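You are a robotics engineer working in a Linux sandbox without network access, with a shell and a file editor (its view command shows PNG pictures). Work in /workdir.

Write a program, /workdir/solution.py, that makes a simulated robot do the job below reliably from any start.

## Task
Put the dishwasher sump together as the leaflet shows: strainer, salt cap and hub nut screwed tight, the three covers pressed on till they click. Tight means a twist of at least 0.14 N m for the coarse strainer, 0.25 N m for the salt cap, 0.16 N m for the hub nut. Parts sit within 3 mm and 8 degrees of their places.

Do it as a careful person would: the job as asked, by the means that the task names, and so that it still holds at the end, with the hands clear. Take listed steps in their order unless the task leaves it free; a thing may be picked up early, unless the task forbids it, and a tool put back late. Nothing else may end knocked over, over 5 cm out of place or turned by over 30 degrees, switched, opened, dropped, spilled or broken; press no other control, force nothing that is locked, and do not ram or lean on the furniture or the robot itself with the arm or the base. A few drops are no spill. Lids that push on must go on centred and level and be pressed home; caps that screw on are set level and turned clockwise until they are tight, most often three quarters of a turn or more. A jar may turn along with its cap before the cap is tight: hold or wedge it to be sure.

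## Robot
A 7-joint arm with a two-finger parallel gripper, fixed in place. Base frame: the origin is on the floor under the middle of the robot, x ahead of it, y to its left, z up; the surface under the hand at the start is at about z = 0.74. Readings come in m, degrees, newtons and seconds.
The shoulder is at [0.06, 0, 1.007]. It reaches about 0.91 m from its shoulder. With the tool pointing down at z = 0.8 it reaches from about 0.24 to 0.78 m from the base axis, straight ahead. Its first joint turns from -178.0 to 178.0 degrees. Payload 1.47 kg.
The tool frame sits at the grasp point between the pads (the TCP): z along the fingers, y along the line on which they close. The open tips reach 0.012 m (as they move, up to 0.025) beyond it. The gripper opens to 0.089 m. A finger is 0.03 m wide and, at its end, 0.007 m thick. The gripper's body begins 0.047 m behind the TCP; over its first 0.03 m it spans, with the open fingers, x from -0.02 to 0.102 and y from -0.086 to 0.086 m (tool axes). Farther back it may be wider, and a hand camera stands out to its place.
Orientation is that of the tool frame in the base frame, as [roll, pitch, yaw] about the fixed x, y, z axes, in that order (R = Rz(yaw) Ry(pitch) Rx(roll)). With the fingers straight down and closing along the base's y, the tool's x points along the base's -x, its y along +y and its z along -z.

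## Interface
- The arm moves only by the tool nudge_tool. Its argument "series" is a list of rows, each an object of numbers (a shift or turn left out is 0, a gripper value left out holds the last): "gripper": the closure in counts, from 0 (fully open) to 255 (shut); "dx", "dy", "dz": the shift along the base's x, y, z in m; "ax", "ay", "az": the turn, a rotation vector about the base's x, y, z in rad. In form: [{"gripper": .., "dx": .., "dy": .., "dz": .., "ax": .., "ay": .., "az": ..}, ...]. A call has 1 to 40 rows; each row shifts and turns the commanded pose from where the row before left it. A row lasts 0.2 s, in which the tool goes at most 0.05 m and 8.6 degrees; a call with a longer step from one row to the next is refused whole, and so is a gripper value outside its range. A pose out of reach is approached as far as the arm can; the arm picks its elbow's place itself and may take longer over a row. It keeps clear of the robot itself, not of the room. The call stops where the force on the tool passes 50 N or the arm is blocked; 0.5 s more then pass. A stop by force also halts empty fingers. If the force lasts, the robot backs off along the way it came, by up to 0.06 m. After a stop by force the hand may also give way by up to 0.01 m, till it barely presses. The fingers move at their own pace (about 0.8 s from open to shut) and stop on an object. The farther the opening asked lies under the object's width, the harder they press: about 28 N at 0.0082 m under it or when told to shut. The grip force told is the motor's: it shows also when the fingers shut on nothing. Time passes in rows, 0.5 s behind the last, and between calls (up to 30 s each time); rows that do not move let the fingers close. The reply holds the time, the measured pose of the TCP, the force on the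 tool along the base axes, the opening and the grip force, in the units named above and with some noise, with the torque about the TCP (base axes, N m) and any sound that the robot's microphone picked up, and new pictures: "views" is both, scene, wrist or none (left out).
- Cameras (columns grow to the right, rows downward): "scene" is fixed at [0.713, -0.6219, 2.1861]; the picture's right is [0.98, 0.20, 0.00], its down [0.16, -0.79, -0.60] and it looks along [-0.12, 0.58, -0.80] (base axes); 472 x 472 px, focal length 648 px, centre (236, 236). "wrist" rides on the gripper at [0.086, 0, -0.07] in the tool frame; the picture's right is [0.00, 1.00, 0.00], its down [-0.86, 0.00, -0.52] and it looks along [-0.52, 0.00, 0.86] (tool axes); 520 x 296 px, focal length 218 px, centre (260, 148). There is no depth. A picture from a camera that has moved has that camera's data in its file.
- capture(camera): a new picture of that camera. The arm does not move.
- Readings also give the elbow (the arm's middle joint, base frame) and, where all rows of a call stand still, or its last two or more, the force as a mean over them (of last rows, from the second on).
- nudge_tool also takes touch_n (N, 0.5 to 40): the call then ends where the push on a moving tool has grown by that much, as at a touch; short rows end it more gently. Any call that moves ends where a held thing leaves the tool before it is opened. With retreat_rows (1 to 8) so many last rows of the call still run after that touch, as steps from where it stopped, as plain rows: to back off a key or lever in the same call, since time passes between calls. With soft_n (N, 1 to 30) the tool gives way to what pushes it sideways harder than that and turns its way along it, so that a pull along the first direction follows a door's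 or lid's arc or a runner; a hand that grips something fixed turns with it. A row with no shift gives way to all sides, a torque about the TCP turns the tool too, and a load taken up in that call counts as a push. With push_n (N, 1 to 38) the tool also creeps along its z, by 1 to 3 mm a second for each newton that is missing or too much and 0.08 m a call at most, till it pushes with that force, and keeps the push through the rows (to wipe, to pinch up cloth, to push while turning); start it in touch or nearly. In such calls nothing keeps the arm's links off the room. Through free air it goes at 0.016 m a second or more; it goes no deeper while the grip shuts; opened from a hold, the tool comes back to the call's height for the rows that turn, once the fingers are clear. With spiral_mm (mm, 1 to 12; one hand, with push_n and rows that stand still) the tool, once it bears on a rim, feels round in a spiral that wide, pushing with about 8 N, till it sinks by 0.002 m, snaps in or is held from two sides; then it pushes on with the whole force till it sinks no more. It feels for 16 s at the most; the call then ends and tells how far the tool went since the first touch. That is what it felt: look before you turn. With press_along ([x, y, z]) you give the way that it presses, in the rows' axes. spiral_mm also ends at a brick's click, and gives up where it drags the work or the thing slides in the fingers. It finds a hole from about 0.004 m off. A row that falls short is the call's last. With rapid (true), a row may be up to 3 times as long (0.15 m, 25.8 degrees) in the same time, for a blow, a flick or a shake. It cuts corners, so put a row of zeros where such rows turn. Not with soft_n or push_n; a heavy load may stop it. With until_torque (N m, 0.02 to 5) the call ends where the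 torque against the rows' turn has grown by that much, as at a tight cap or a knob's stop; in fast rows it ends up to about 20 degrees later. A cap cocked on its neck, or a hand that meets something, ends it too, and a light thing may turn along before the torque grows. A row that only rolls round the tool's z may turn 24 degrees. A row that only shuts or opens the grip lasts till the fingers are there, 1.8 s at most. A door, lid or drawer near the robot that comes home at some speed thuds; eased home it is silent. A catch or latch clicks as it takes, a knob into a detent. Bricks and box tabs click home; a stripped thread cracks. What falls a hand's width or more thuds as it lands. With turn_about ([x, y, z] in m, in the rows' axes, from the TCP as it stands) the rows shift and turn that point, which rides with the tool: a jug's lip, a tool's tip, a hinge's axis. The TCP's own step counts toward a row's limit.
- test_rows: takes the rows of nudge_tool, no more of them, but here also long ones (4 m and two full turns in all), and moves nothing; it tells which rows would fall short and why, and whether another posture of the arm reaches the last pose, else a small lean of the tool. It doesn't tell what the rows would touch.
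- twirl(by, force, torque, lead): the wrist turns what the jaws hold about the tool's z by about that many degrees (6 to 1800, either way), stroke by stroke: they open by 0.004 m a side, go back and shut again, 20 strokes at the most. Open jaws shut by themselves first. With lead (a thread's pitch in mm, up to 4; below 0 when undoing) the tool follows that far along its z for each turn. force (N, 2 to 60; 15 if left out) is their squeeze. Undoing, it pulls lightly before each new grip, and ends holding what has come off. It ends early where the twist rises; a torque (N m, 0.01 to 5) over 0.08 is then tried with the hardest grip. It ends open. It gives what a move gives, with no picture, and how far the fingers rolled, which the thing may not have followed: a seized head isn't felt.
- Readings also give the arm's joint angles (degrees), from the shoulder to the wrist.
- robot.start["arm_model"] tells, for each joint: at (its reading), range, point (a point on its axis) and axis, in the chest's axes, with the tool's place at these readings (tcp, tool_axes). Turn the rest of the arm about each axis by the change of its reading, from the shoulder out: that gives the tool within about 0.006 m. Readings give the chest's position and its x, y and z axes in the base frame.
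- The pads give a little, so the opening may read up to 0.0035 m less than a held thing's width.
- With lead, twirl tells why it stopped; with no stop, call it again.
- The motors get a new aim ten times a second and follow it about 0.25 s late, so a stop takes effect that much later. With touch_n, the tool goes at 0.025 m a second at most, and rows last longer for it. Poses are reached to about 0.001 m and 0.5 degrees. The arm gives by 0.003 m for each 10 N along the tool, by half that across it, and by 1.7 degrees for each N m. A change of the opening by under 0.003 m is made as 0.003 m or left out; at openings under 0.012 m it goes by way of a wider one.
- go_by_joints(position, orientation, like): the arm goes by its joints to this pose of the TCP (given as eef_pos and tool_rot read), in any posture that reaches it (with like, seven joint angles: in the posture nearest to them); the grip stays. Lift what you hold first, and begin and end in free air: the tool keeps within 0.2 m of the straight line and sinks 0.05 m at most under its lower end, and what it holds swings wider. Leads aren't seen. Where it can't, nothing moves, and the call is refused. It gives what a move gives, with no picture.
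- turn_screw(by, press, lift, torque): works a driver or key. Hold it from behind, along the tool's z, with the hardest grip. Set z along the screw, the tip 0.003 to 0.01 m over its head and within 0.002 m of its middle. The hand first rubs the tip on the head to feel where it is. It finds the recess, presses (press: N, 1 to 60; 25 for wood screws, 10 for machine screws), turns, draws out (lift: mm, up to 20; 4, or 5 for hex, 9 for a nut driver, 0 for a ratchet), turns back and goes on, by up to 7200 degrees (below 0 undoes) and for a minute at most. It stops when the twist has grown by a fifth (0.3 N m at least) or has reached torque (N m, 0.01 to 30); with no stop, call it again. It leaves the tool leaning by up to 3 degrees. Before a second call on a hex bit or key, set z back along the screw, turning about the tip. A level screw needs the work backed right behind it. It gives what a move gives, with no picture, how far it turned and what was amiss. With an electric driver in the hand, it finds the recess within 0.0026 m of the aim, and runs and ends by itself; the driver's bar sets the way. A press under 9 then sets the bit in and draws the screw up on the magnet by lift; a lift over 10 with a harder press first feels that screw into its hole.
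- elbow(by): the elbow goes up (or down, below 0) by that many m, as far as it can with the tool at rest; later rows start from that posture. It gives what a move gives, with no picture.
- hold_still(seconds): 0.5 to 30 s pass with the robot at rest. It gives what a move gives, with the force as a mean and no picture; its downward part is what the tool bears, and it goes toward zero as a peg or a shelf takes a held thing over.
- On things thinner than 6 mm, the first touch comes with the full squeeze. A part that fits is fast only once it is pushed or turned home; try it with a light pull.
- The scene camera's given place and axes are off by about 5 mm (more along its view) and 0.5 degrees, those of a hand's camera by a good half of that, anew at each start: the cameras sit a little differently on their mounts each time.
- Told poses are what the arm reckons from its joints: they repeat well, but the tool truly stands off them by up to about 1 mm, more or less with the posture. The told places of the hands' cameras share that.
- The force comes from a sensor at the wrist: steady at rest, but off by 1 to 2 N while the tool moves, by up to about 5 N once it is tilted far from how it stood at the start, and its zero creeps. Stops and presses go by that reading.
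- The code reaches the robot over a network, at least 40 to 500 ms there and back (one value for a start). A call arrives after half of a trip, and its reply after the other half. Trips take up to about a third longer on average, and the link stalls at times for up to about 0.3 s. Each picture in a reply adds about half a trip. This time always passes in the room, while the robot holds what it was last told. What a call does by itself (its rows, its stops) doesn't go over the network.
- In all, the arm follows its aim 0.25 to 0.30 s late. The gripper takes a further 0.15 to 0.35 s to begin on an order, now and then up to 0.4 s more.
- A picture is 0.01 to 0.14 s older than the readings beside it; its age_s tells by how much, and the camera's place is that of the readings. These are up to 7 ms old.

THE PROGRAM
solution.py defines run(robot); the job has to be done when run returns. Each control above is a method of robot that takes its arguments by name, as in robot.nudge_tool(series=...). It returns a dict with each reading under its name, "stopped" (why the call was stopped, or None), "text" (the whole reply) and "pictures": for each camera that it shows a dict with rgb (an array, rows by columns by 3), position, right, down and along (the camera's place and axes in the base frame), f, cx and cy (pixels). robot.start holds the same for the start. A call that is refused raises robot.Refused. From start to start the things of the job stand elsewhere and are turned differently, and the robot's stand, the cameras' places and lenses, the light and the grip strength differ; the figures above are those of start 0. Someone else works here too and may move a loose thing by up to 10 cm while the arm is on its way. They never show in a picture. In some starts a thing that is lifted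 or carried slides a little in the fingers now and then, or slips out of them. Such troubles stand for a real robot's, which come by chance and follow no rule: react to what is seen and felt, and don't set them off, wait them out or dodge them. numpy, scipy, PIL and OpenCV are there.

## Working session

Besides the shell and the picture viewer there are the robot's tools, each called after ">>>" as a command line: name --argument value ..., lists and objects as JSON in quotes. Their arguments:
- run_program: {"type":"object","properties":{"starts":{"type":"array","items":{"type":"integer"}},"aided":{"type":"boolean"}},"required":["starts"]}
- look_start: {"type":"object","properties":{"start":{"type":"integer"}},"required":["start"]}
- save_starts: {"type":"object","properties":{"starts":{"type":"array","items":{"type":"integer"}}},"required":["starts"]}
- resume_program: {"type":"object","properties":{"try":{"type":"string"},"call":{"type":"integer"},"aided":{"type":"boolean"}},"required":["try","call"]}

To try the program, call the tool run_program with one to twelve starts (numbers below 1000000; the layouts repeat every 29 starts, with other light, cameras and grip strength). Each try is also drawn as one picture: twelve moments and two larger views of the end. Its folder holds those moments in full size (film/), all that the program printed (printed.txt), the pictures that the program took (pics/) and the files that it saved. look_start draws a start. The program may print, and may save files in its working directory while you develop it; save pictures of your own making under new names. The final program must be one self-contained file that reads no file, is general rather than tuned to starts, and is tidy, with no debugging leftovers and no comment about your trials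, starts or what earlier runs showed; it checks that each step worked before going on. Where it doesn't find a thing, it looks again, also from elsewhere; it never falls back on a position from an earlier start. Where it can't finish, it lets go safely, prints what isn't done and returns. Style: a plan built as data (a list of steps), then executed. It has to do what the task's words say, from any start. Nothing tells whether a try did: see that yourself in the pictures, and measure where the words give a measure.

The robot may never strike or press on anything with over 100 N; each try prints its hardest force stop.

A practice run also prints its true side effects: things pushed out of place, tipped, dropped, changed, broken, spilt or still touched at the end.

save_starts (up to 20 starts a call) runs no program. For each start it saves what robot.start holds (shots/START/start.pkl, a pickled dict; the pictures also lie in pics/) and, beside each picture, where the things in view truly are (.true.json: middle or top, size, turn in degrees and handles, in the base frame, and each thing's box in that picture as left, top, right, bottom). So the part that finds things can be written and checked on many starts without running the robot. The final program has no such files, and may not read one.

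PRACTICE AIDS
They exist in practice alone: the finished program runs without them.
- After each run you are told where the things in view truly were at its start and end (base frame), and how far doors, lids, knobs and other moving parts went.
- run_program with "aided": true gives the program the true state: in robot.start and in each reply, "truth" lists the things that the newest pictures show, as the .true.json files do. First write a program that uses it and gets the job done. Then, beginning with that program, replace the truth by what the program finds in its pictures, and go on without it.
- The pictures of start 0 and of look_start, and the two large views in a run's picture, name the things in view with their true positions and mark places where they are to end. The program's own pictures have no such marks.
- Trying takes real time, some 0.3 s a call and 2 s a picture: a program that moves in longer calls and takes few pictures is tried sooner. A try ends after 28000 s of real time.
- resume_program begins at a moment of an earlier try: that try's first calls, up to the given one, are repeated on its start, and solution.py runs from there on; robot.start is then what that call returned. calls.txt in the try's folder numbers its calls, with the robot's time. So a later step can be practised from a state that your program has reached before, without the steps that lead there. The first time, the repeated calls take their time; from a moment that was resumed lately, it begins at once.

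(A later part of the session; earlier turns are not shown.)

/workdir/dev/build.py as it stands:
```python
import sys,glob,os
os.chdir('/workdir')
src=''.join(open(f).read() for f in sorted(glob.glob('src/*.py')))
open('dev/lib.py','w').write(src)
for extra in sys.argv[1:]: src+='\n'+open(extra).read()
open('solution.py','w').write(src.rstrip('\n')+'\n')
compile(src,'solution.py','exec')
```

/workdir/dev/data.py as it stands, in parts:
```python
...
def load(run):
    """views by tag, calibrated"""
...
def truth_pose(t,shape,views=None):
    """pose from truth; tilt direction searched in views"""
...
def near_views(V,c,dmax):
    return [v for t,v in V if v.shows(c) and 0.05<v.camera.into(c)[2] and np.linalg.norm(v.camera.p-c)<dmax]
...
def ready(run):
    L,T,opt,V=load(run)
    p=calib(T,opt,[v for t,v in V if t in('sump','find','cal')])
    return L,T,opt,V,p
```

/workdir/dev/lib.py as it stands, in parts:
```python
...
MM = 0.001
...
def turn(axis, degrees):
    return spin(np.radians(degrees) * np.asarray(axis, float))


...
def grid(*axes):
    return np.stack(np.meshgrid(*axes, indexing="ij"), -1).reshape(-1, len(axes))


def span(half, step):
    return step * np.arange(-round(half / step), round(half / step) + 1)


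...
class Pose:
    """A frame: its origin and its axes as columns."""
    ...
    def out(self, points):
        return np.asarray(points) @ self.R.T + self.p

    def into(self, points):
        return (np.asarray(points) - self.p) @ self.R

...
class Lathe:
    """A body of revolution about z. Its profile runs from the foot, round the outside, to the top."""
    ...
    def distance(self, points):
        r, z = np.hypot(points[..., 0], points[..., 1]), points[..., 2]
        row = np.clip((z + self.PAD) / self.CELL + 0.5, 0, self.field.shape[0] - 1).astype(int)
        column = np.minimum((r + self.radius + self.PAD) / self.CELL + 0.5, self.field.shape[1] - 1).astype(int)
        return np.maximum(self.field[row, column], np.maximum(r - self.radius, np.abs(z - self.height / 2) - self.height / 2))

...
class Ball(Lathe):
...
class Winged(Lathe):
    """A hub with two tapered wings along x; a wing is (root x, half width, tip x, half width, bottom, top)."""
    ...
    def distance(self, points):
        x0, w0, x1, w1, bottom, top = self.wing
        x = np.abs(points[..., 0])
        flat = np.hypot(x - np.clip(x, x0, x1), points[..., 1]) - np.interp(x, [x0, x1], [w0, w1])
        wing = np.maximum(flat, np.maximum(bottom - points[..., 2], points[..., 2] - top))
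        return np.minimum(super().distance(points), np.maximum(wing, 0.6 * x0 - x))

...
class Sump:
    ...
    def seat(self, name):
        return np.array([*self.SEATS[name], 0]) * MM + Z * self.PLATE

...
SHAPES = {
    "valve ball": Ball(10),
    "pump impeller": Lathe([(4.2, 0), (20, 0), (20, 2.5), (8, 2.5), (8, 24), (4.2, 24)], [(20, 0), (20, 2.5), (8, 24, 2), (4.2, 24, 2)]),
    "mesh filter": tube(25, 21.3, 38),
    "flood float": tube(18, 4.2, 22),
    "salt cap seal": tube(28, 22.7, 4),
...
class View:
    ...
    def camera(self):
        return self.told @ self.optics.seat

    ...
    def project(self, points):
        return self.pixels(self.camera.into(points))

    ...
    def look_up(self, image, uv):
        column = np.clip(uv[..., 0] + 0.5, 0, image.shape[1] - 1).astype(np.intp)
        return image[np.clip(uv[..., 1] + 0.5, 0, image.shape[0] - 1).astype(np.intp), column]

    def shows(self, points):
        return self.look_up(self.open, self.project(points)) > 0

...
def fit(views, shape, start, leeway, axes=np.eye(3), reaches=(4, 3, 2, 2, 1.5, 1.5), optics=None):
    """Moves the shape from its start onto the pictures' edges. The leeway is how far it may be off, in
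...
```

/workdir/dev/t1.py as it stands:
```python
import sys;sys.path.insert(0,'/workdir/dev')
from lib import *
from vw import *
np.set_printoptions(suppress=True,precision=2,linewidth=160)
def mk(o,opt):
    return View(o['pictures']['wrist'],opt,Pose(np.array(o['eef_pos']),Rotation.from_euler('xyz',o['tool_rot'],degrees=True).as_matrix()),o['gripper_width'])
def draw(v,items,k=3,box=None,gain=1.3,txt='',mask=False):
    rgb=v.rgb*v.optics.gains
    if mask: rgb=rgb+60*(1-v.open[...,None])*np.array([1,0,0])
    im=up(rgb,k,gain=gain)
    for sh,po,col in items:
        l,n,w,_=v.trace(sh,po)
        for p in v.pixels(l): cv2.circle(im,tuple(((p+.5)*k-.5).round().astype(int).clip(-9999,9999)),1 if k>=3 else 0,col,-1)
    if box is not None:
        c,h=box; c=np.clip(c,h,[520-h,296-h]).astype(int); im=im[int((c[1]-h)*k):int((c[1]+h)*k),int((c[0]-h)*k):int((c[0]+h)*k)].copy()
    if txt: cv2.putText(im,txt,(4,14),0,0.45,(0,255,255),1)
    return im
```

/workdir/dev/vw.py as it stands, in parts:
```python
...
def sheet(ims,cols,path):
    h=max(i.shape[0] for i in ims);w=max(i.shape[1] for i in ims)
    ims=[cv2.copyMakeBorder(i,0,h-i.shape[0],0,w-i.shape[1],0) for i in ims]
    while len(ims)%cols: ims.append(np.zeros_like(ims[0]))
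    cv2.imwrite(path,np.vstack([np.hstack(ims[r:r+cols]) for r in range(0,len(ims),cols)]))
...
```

View /workdir/v/a.png

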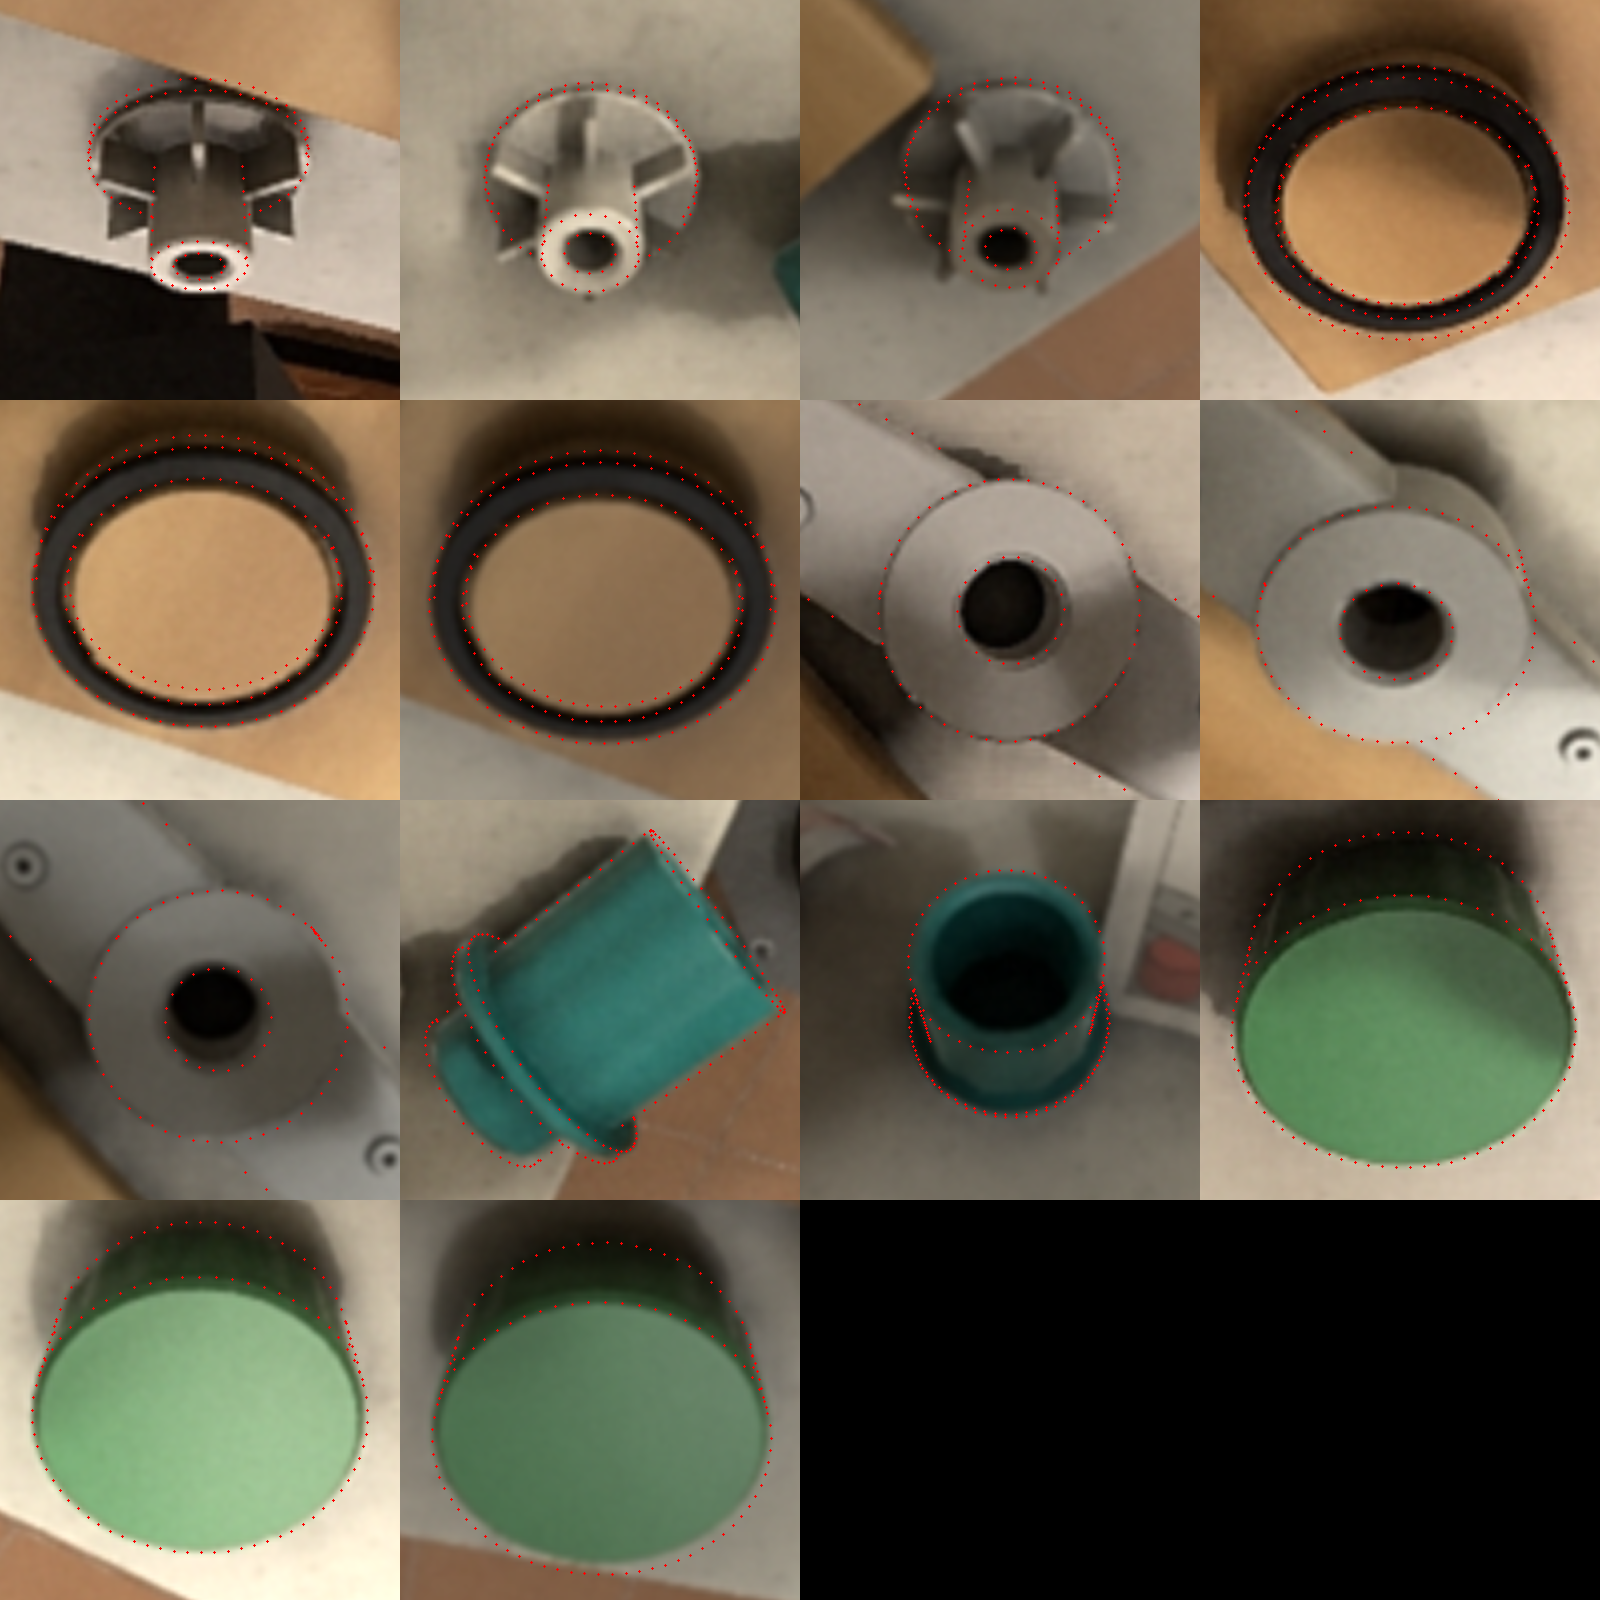

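```bash
cd /workdir && cat > dev/s3.py <<'E'
import sys;sys.path.insert(0,'/workdir/dev')
from data import *
ims=[]
sh=SHAPES['spray arm']
for run in('007_start18','007_start12'):
    L,T,opt,V,p=ready(run)
    t=T['spray arm']; c=np.array(t['centre']); vs=near_views(V,c,0.24)
    q=truth_pose(t,sh,vs); q=fit(vs,sh,q,(3,3,.2,0,0,5),reaches=(3,2,2,1.5,1.5))
    # rectified at z=14
    for v in vs[:3]:
        P=grid(np.arange(-30,30,.2),np.arange(-135,135,.2),[14.])[:,[1,0,2]]*MM
        uv=v.project(q.out(P)).reshape(300,-1,2).astype(np.float32)
        im=up(cv2.remap(v.rgb,uv[...,0],uv[...,1],cv2.INTER_CUBIC),1,gain=1.3,txt=str(q.into(v.camera.p).round(2)))
        for e in sh.outline: cv2.circle(im,(int(e[0]*5000+675),int(e[1]*5000+150)),1,(0,0,255),-1)
        ims.append(im)
sheet(ims[:5],1,'v/b.png')
E
python dev/s3.py
```

```text
(no output)
```

View /workdir/v/b.png

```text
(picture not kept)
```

```bash
cd /workdir && cat > src/c_parts.py <<'E'

# ------------------------------------------------------------------ the parts

def tube(outer, inner, height, **more):
    rings = [(outer - 0.2, height), (outer, 0.5, 0.6), (inner, height - 0.2), (inner, 0.6, 0.4)]
    return Lathe([(inner, 0), (outer, 0), (outer, height), (inner, height)], rings, **more)


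def cap(outer, height, **more):
    return Lathe([(0, 0), (outer, 0), (outer, height), (0, height)], [(outer - 0.4, height - 0.1), (outer - 0.3, 0.6, 0.6)], **more)


SHAPES = {
    "valve ball": Ball(10),
    "pump impeller": Lathe([(4.4, 0), (20, 0), (20, 2.7), (8.4, 2.7), (8.4, 24), (4.4, 24)], [(20, 0.5, 0.5), (19.9, 2.7, 0.6), (8.4, 24, 2), (4.4, 23.5, 3)]),
    "mesh filter": tube(25, 21.3, 38),
    "flood float": tube(18, 4.3, 22),
    "salt cap seal": tube(28, 22.3, 4),
    "bearing ring": tube(19, 9, 5),
    "spray arm": Winged([(9, 0), (22, 0), (22, 18), (9, 18)], [(21.9, 17.8), (9, 17.9, 2)], (22, 16.3, 118, 10, 6, 15.5)),
    "thrust washer": tube(15, 8.4, 3),
    "valve cap": cap(18, 28),
    "pump cover": cap(28.5, 31),
    "coarse strainer": Lathe([(0, 0), (20.5, 0), (20.5, 38), (25, 38), (25, 42), (16.7, 42), (16.7, 56), (0, 56)], [(20.4, 0.3), (24.9, 38, 0.6), (24.8, 41.7), (16.4, 55.8), (16.7, 42, 0.3)]),
    "float dome": cap(26.7, 40),
    "salt cap": cap(28, 22),
    "hub nut": cap(18, 20),
}
E
python dev/build.py; cat > dev/prep.py <<'E'
# caches calibration + labelled poses for survey runs
import sys;sys.path.insert(0,'/workdir/dev')
from data import *
import glob,os
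out={}
for d in sorted(glob.glob('/workdir/runs/008_*')):
    run=os.path.basename(d); L,T,opt,V,p=ready(run); P={}
    for name,sh in SHAPES.items():
        t=T[name]; c=np.array(t['centre']); vs=near_views(V,c,0.45)
        q=truth_pose(t,sh,vs)
        q=fit(vs,sh,q,(2,2,1,5,5,3) if t['tilt'] else (2,2,.2,0,0,3),reaches=(2,2,1.5,1.5)); P[name]=(q.p,q.R)
    out[run]=dict(seat=(opt.seat.p,opt.seat.R),sump=(p.p,p.R),poses=P)
pickle.dump(out,open('/workdir/dev/labels.pkl','wb'))
E
python dev/prep.py; cat >> dev/data.py <<'E'
def labelled():
    for run,d in pickle.load(open('/workdir/dev/labels.pkl','rb')).items():
        L,T,opt,V=load(run); opt.seat=Pose(*d['seat'])
        yield run,L,T,opt,[v for t,v in V if t],Pose(*d['sump']),{n:Pose(*q) for n,q in d['poses'].items()}
E
cat > dev/col.py <<'E'
import sys;sys.path.insert(0,'/workdir/dev')
from data import *
import collections
S=collections.defaultdict(list)
for run,L,T,opt,V,p,P in labelled():
    pts=p.out(grid(span(.14,.01),span(.095,.01),[.038]))
    pl=np.array([np.median(v.look_up(v.rgb,v.project(pts))[v.shows(pts)],0) for v in V[:4]])
    tp=p.out(grid(span(.14,.01),[.13,.14,-.13],[0.]))
    tb=np.array([np.median(v.look_up(v.rgb,v.project(tp))[v.shows(tp)],0) for v in V[:4]])
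    g=np.median(pl,0); print(run,g,pl[:,1],np.median(tb,0)/g)
    def add(n,px):
        px=(px+2)/(g+2); S[n].append(np.column_stack([np.log(px[:,0]/px[:,1]),np.log(px[:,2]/px[:,1]),px.mean(1)]))
    for v in V:
        for n,q in P.items():
            sh=SHAPES[n]; c=q.out(sh.middle)
            if not v.shows(c) or np.linalg.norm(v.camera.p-c)>.42: continue
            G=grid(span(sh.radius,.002),span(sh.radius,.002),np.linspace(.001,sh.height-.001,5)); G=G[sh.distance(G)<-.0012]
            if not len(G): continue
            G=q.out(G); G=G[v.shows(G)]; G=G[np.random.randint(0,len(G),100)] if len(G) else G
            if len(G): add(n,v.look_up(v.rgb,v.project(G)))
        for n in('sump parts board','spray arm board'):
            if n in T:
                G=Pose(np.array([*T[n]['centre'][:2],.752]),turn(Z,T[n]['yaw'])).out(grid(span(.11,.02),span(.13,.02),[0.])); G=G[v.shows(G)]
                add('wood',v.look_up(v.rgb,v.project(G)))
        add('table',v.look_up(v.rgb,v.project(tp[v.shows(tp)]))); add('plate',v.look_up(v.rgb,v.project(pts[v.shows(pts)])))
for n,a in S.items():
    a=np.vstack(a); hue=np.degrees(np.arctan2(a[:,1]*-.5*np.sqrt(3),a[:,0]-a[:,1]/2)); sat=np.hypot(a[:,1]*.5*np.sqrt(3),a[:,0]-a[:,1]/2)
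    hue=(hue+60)%360-60
    print(f'{n:16s} hue',np.percentile(hue,[10,25,50,75,90]).round(),'sat',np.percentile(sat,[10,25,50,75,90]),'val',np.percentile(a[:,2],[10,50,90]))
E
python dev/col.py
```

```text
008_start10 [74.71 72.37 68.99] [69.46 69.84 74.89 81.9 ] [1.6  1.54 1.46]
008_start2 [81.51 60.37 49.14] [59.58 63.11 60.94 59.8 ] [1.5  1.44 1.36]
008_start30 [81.91 82.26 80.3 ] [81.63 82.89 78.56 83.36] [1.55 1.47 1.38]
008_start34 [80.46 83.84 84.15] [78.18 90.33 87.14 80.54] [1.63 1.56 1.46]
008_start36 [68.69 72.01 72.45] [69.13 67.11 77.84 74.89] [1.6  1.53 1.43]
008_start37 [71.94 70.34 66.7 ] [71.41 63.73 69.28 77.3 ] [1.59 1.51 1.41]
008_start41 [70.92 68.79 65.11] [67.47 58.44 74.62 70.11] [1.51 1.45 1.35]
008_start42 [71.87 74.53 71.7 ] [71.86 75.64 75.79 73.41] [1.6  1.53 1.43]
008_start47 [77.66 78.67 74.56] [74.61 82.24 83.   75.11] [1.59 1.53 1.43]
008_start49 [80.99 77.06 69.5 ] [64.58 75.34 81.98 78.77] [1.6  1.53 1.44]
008_start54 [68.29 67.99 64.24] [73.08 62.88 68.82 67.15] [1.63 1.57 1.47]
008_start57 [95.3  92.23 85.32] [92.54 87.73 91.91 95.58] [1.56 1.5  1.4 ]
wood             hue [34. 36. 37. 38. 39.] sat [0.21 0.47 0.55 0.61 0.67] val [0.65 1.22 1.66]
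table            hue [34. 36. 38. 40. 42.] sat [0.06 0.08 0.1  0.11 0.13] val [1.05 1.42 1.81]
plate            hue [ 15.  36.  82. 212. 238.] sat [0.   0.01 0.01 0.03 0.06] val [0.63 0.98 1.23]
coarse strainer  hue [170. 175. 178. 179. 180.] sat [0.46 0.6  0.75 0.89 1.03] val [0.34 0.64 1.04]
flood float      hue [32. 34. 36. 37. 38.] sat [1.05 1.2  1.36 1.53 1.74] val [0.56 1.05 1.37]
salt cap seal    hue [29. 33. 35. 37. 38.] sat [0.21 0.33 0.45 0.56 0.69] val [0.3  0.49 0.77]
pump cover       hue [-2. 17. 29. 37. 47.] sat [0.02 0.03 0.06 0.12 0.39] val [0.27 0.42 0.67]
salt cap         hue [116. 128. 131. 132. 133.] sat [0.28 0.32 0.44 0.5  0.52] val [0.56 1.05 1.62]
bearing ring     hue [27. 30. 32. 35. 46.] sat [0.03 0.05 0.06 0.08 0.12] val [1.65 2.47 2.83]
thrust washer    hue [46. 47. 48. 49. 54.] sat [0.74 0.98 1.45 1.76 2.01] val [0.48 0.64 2.28]
spray arm        hue [ 21.  32.  41.  84. 211.] sat [0.   0.01 0.02 0.03 0.07] val [1.01 1.68 2.04]
hub nut          hue [208. 209. 210. 212. 216.] sat [0.49 0.67 0.81 0.88 0.91] val [0.63 0.93 1.22]
valve ball       hue [48. 49. 50. 51. 52.] sat [1.   1.2  1.39 1.54 1.7 ] val [0.69 1.07 1.49]
pump impeller    hue [31. 34. 36. 38. 41.] sat [0.06 0.08 0.12 0.17 0.22] val [0.67 1.19 1.95]
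valve cap        hue [ 6.  7.  8. 10. 17.] sat [1.17 1.24 1.34 1.4  1.49] val [0.48 0.71 0.88]
float dome       hue [ 37.  42.  65.  98. 124.] sat [0.03 0.04 0.05 0.12 0.17] val [1.14 1.38 1.64]
mesh filter      hue [29. 34. 38. 43. 52.] sat [0.02 0.04 0.08 0.16 0.24] val [0.38 0.73 1.39]
```

```bash
cd /workdir && cat > dev/col2.py <<'E'
import sys;sys.path.insert(0,'/workdir/dev')
from data import *
ims=[]
for run,L,T,opt,V,p,P in labelled():
    if run[-2:] not in('t2','30','49','57'): continue
    pts=p.out(grid(span(.14,.01),span(.095,.01),[.038]))
    g=np.median([np.median(v.look_up(v.rgb,v.project(pts))[v.shows(pts)],0) for v in V[:4]],0)
    c=P['float dome'].p
    v=min(V,key=lambda v:np.linalg.norm(v.project(c)-[260,100]))
    l=np.log((cv2.GaussianBlur(v.rgb,(0,0),1.2)+2)/(g+2)); a=l[...,0]-l[...,1]; b=l[...,2]-l[...,1]
    x,y=a-b/2,-b*np.sqrt(3)/2; h=np.radians(37)
    par,perp=x*np.cos(h)+y*np.sin(h),-x*np.sin(h)+y*np.cos(h)
    ims+=[up(v.rgb/g*80,1),up(np.dstack([128+perp*2500]*3),1),up(np.dstack([60+par*800]*3),1)]
sheet(ims,3,'v/a.png')
E
python dev/col2.py
```

```text
(no output)
```

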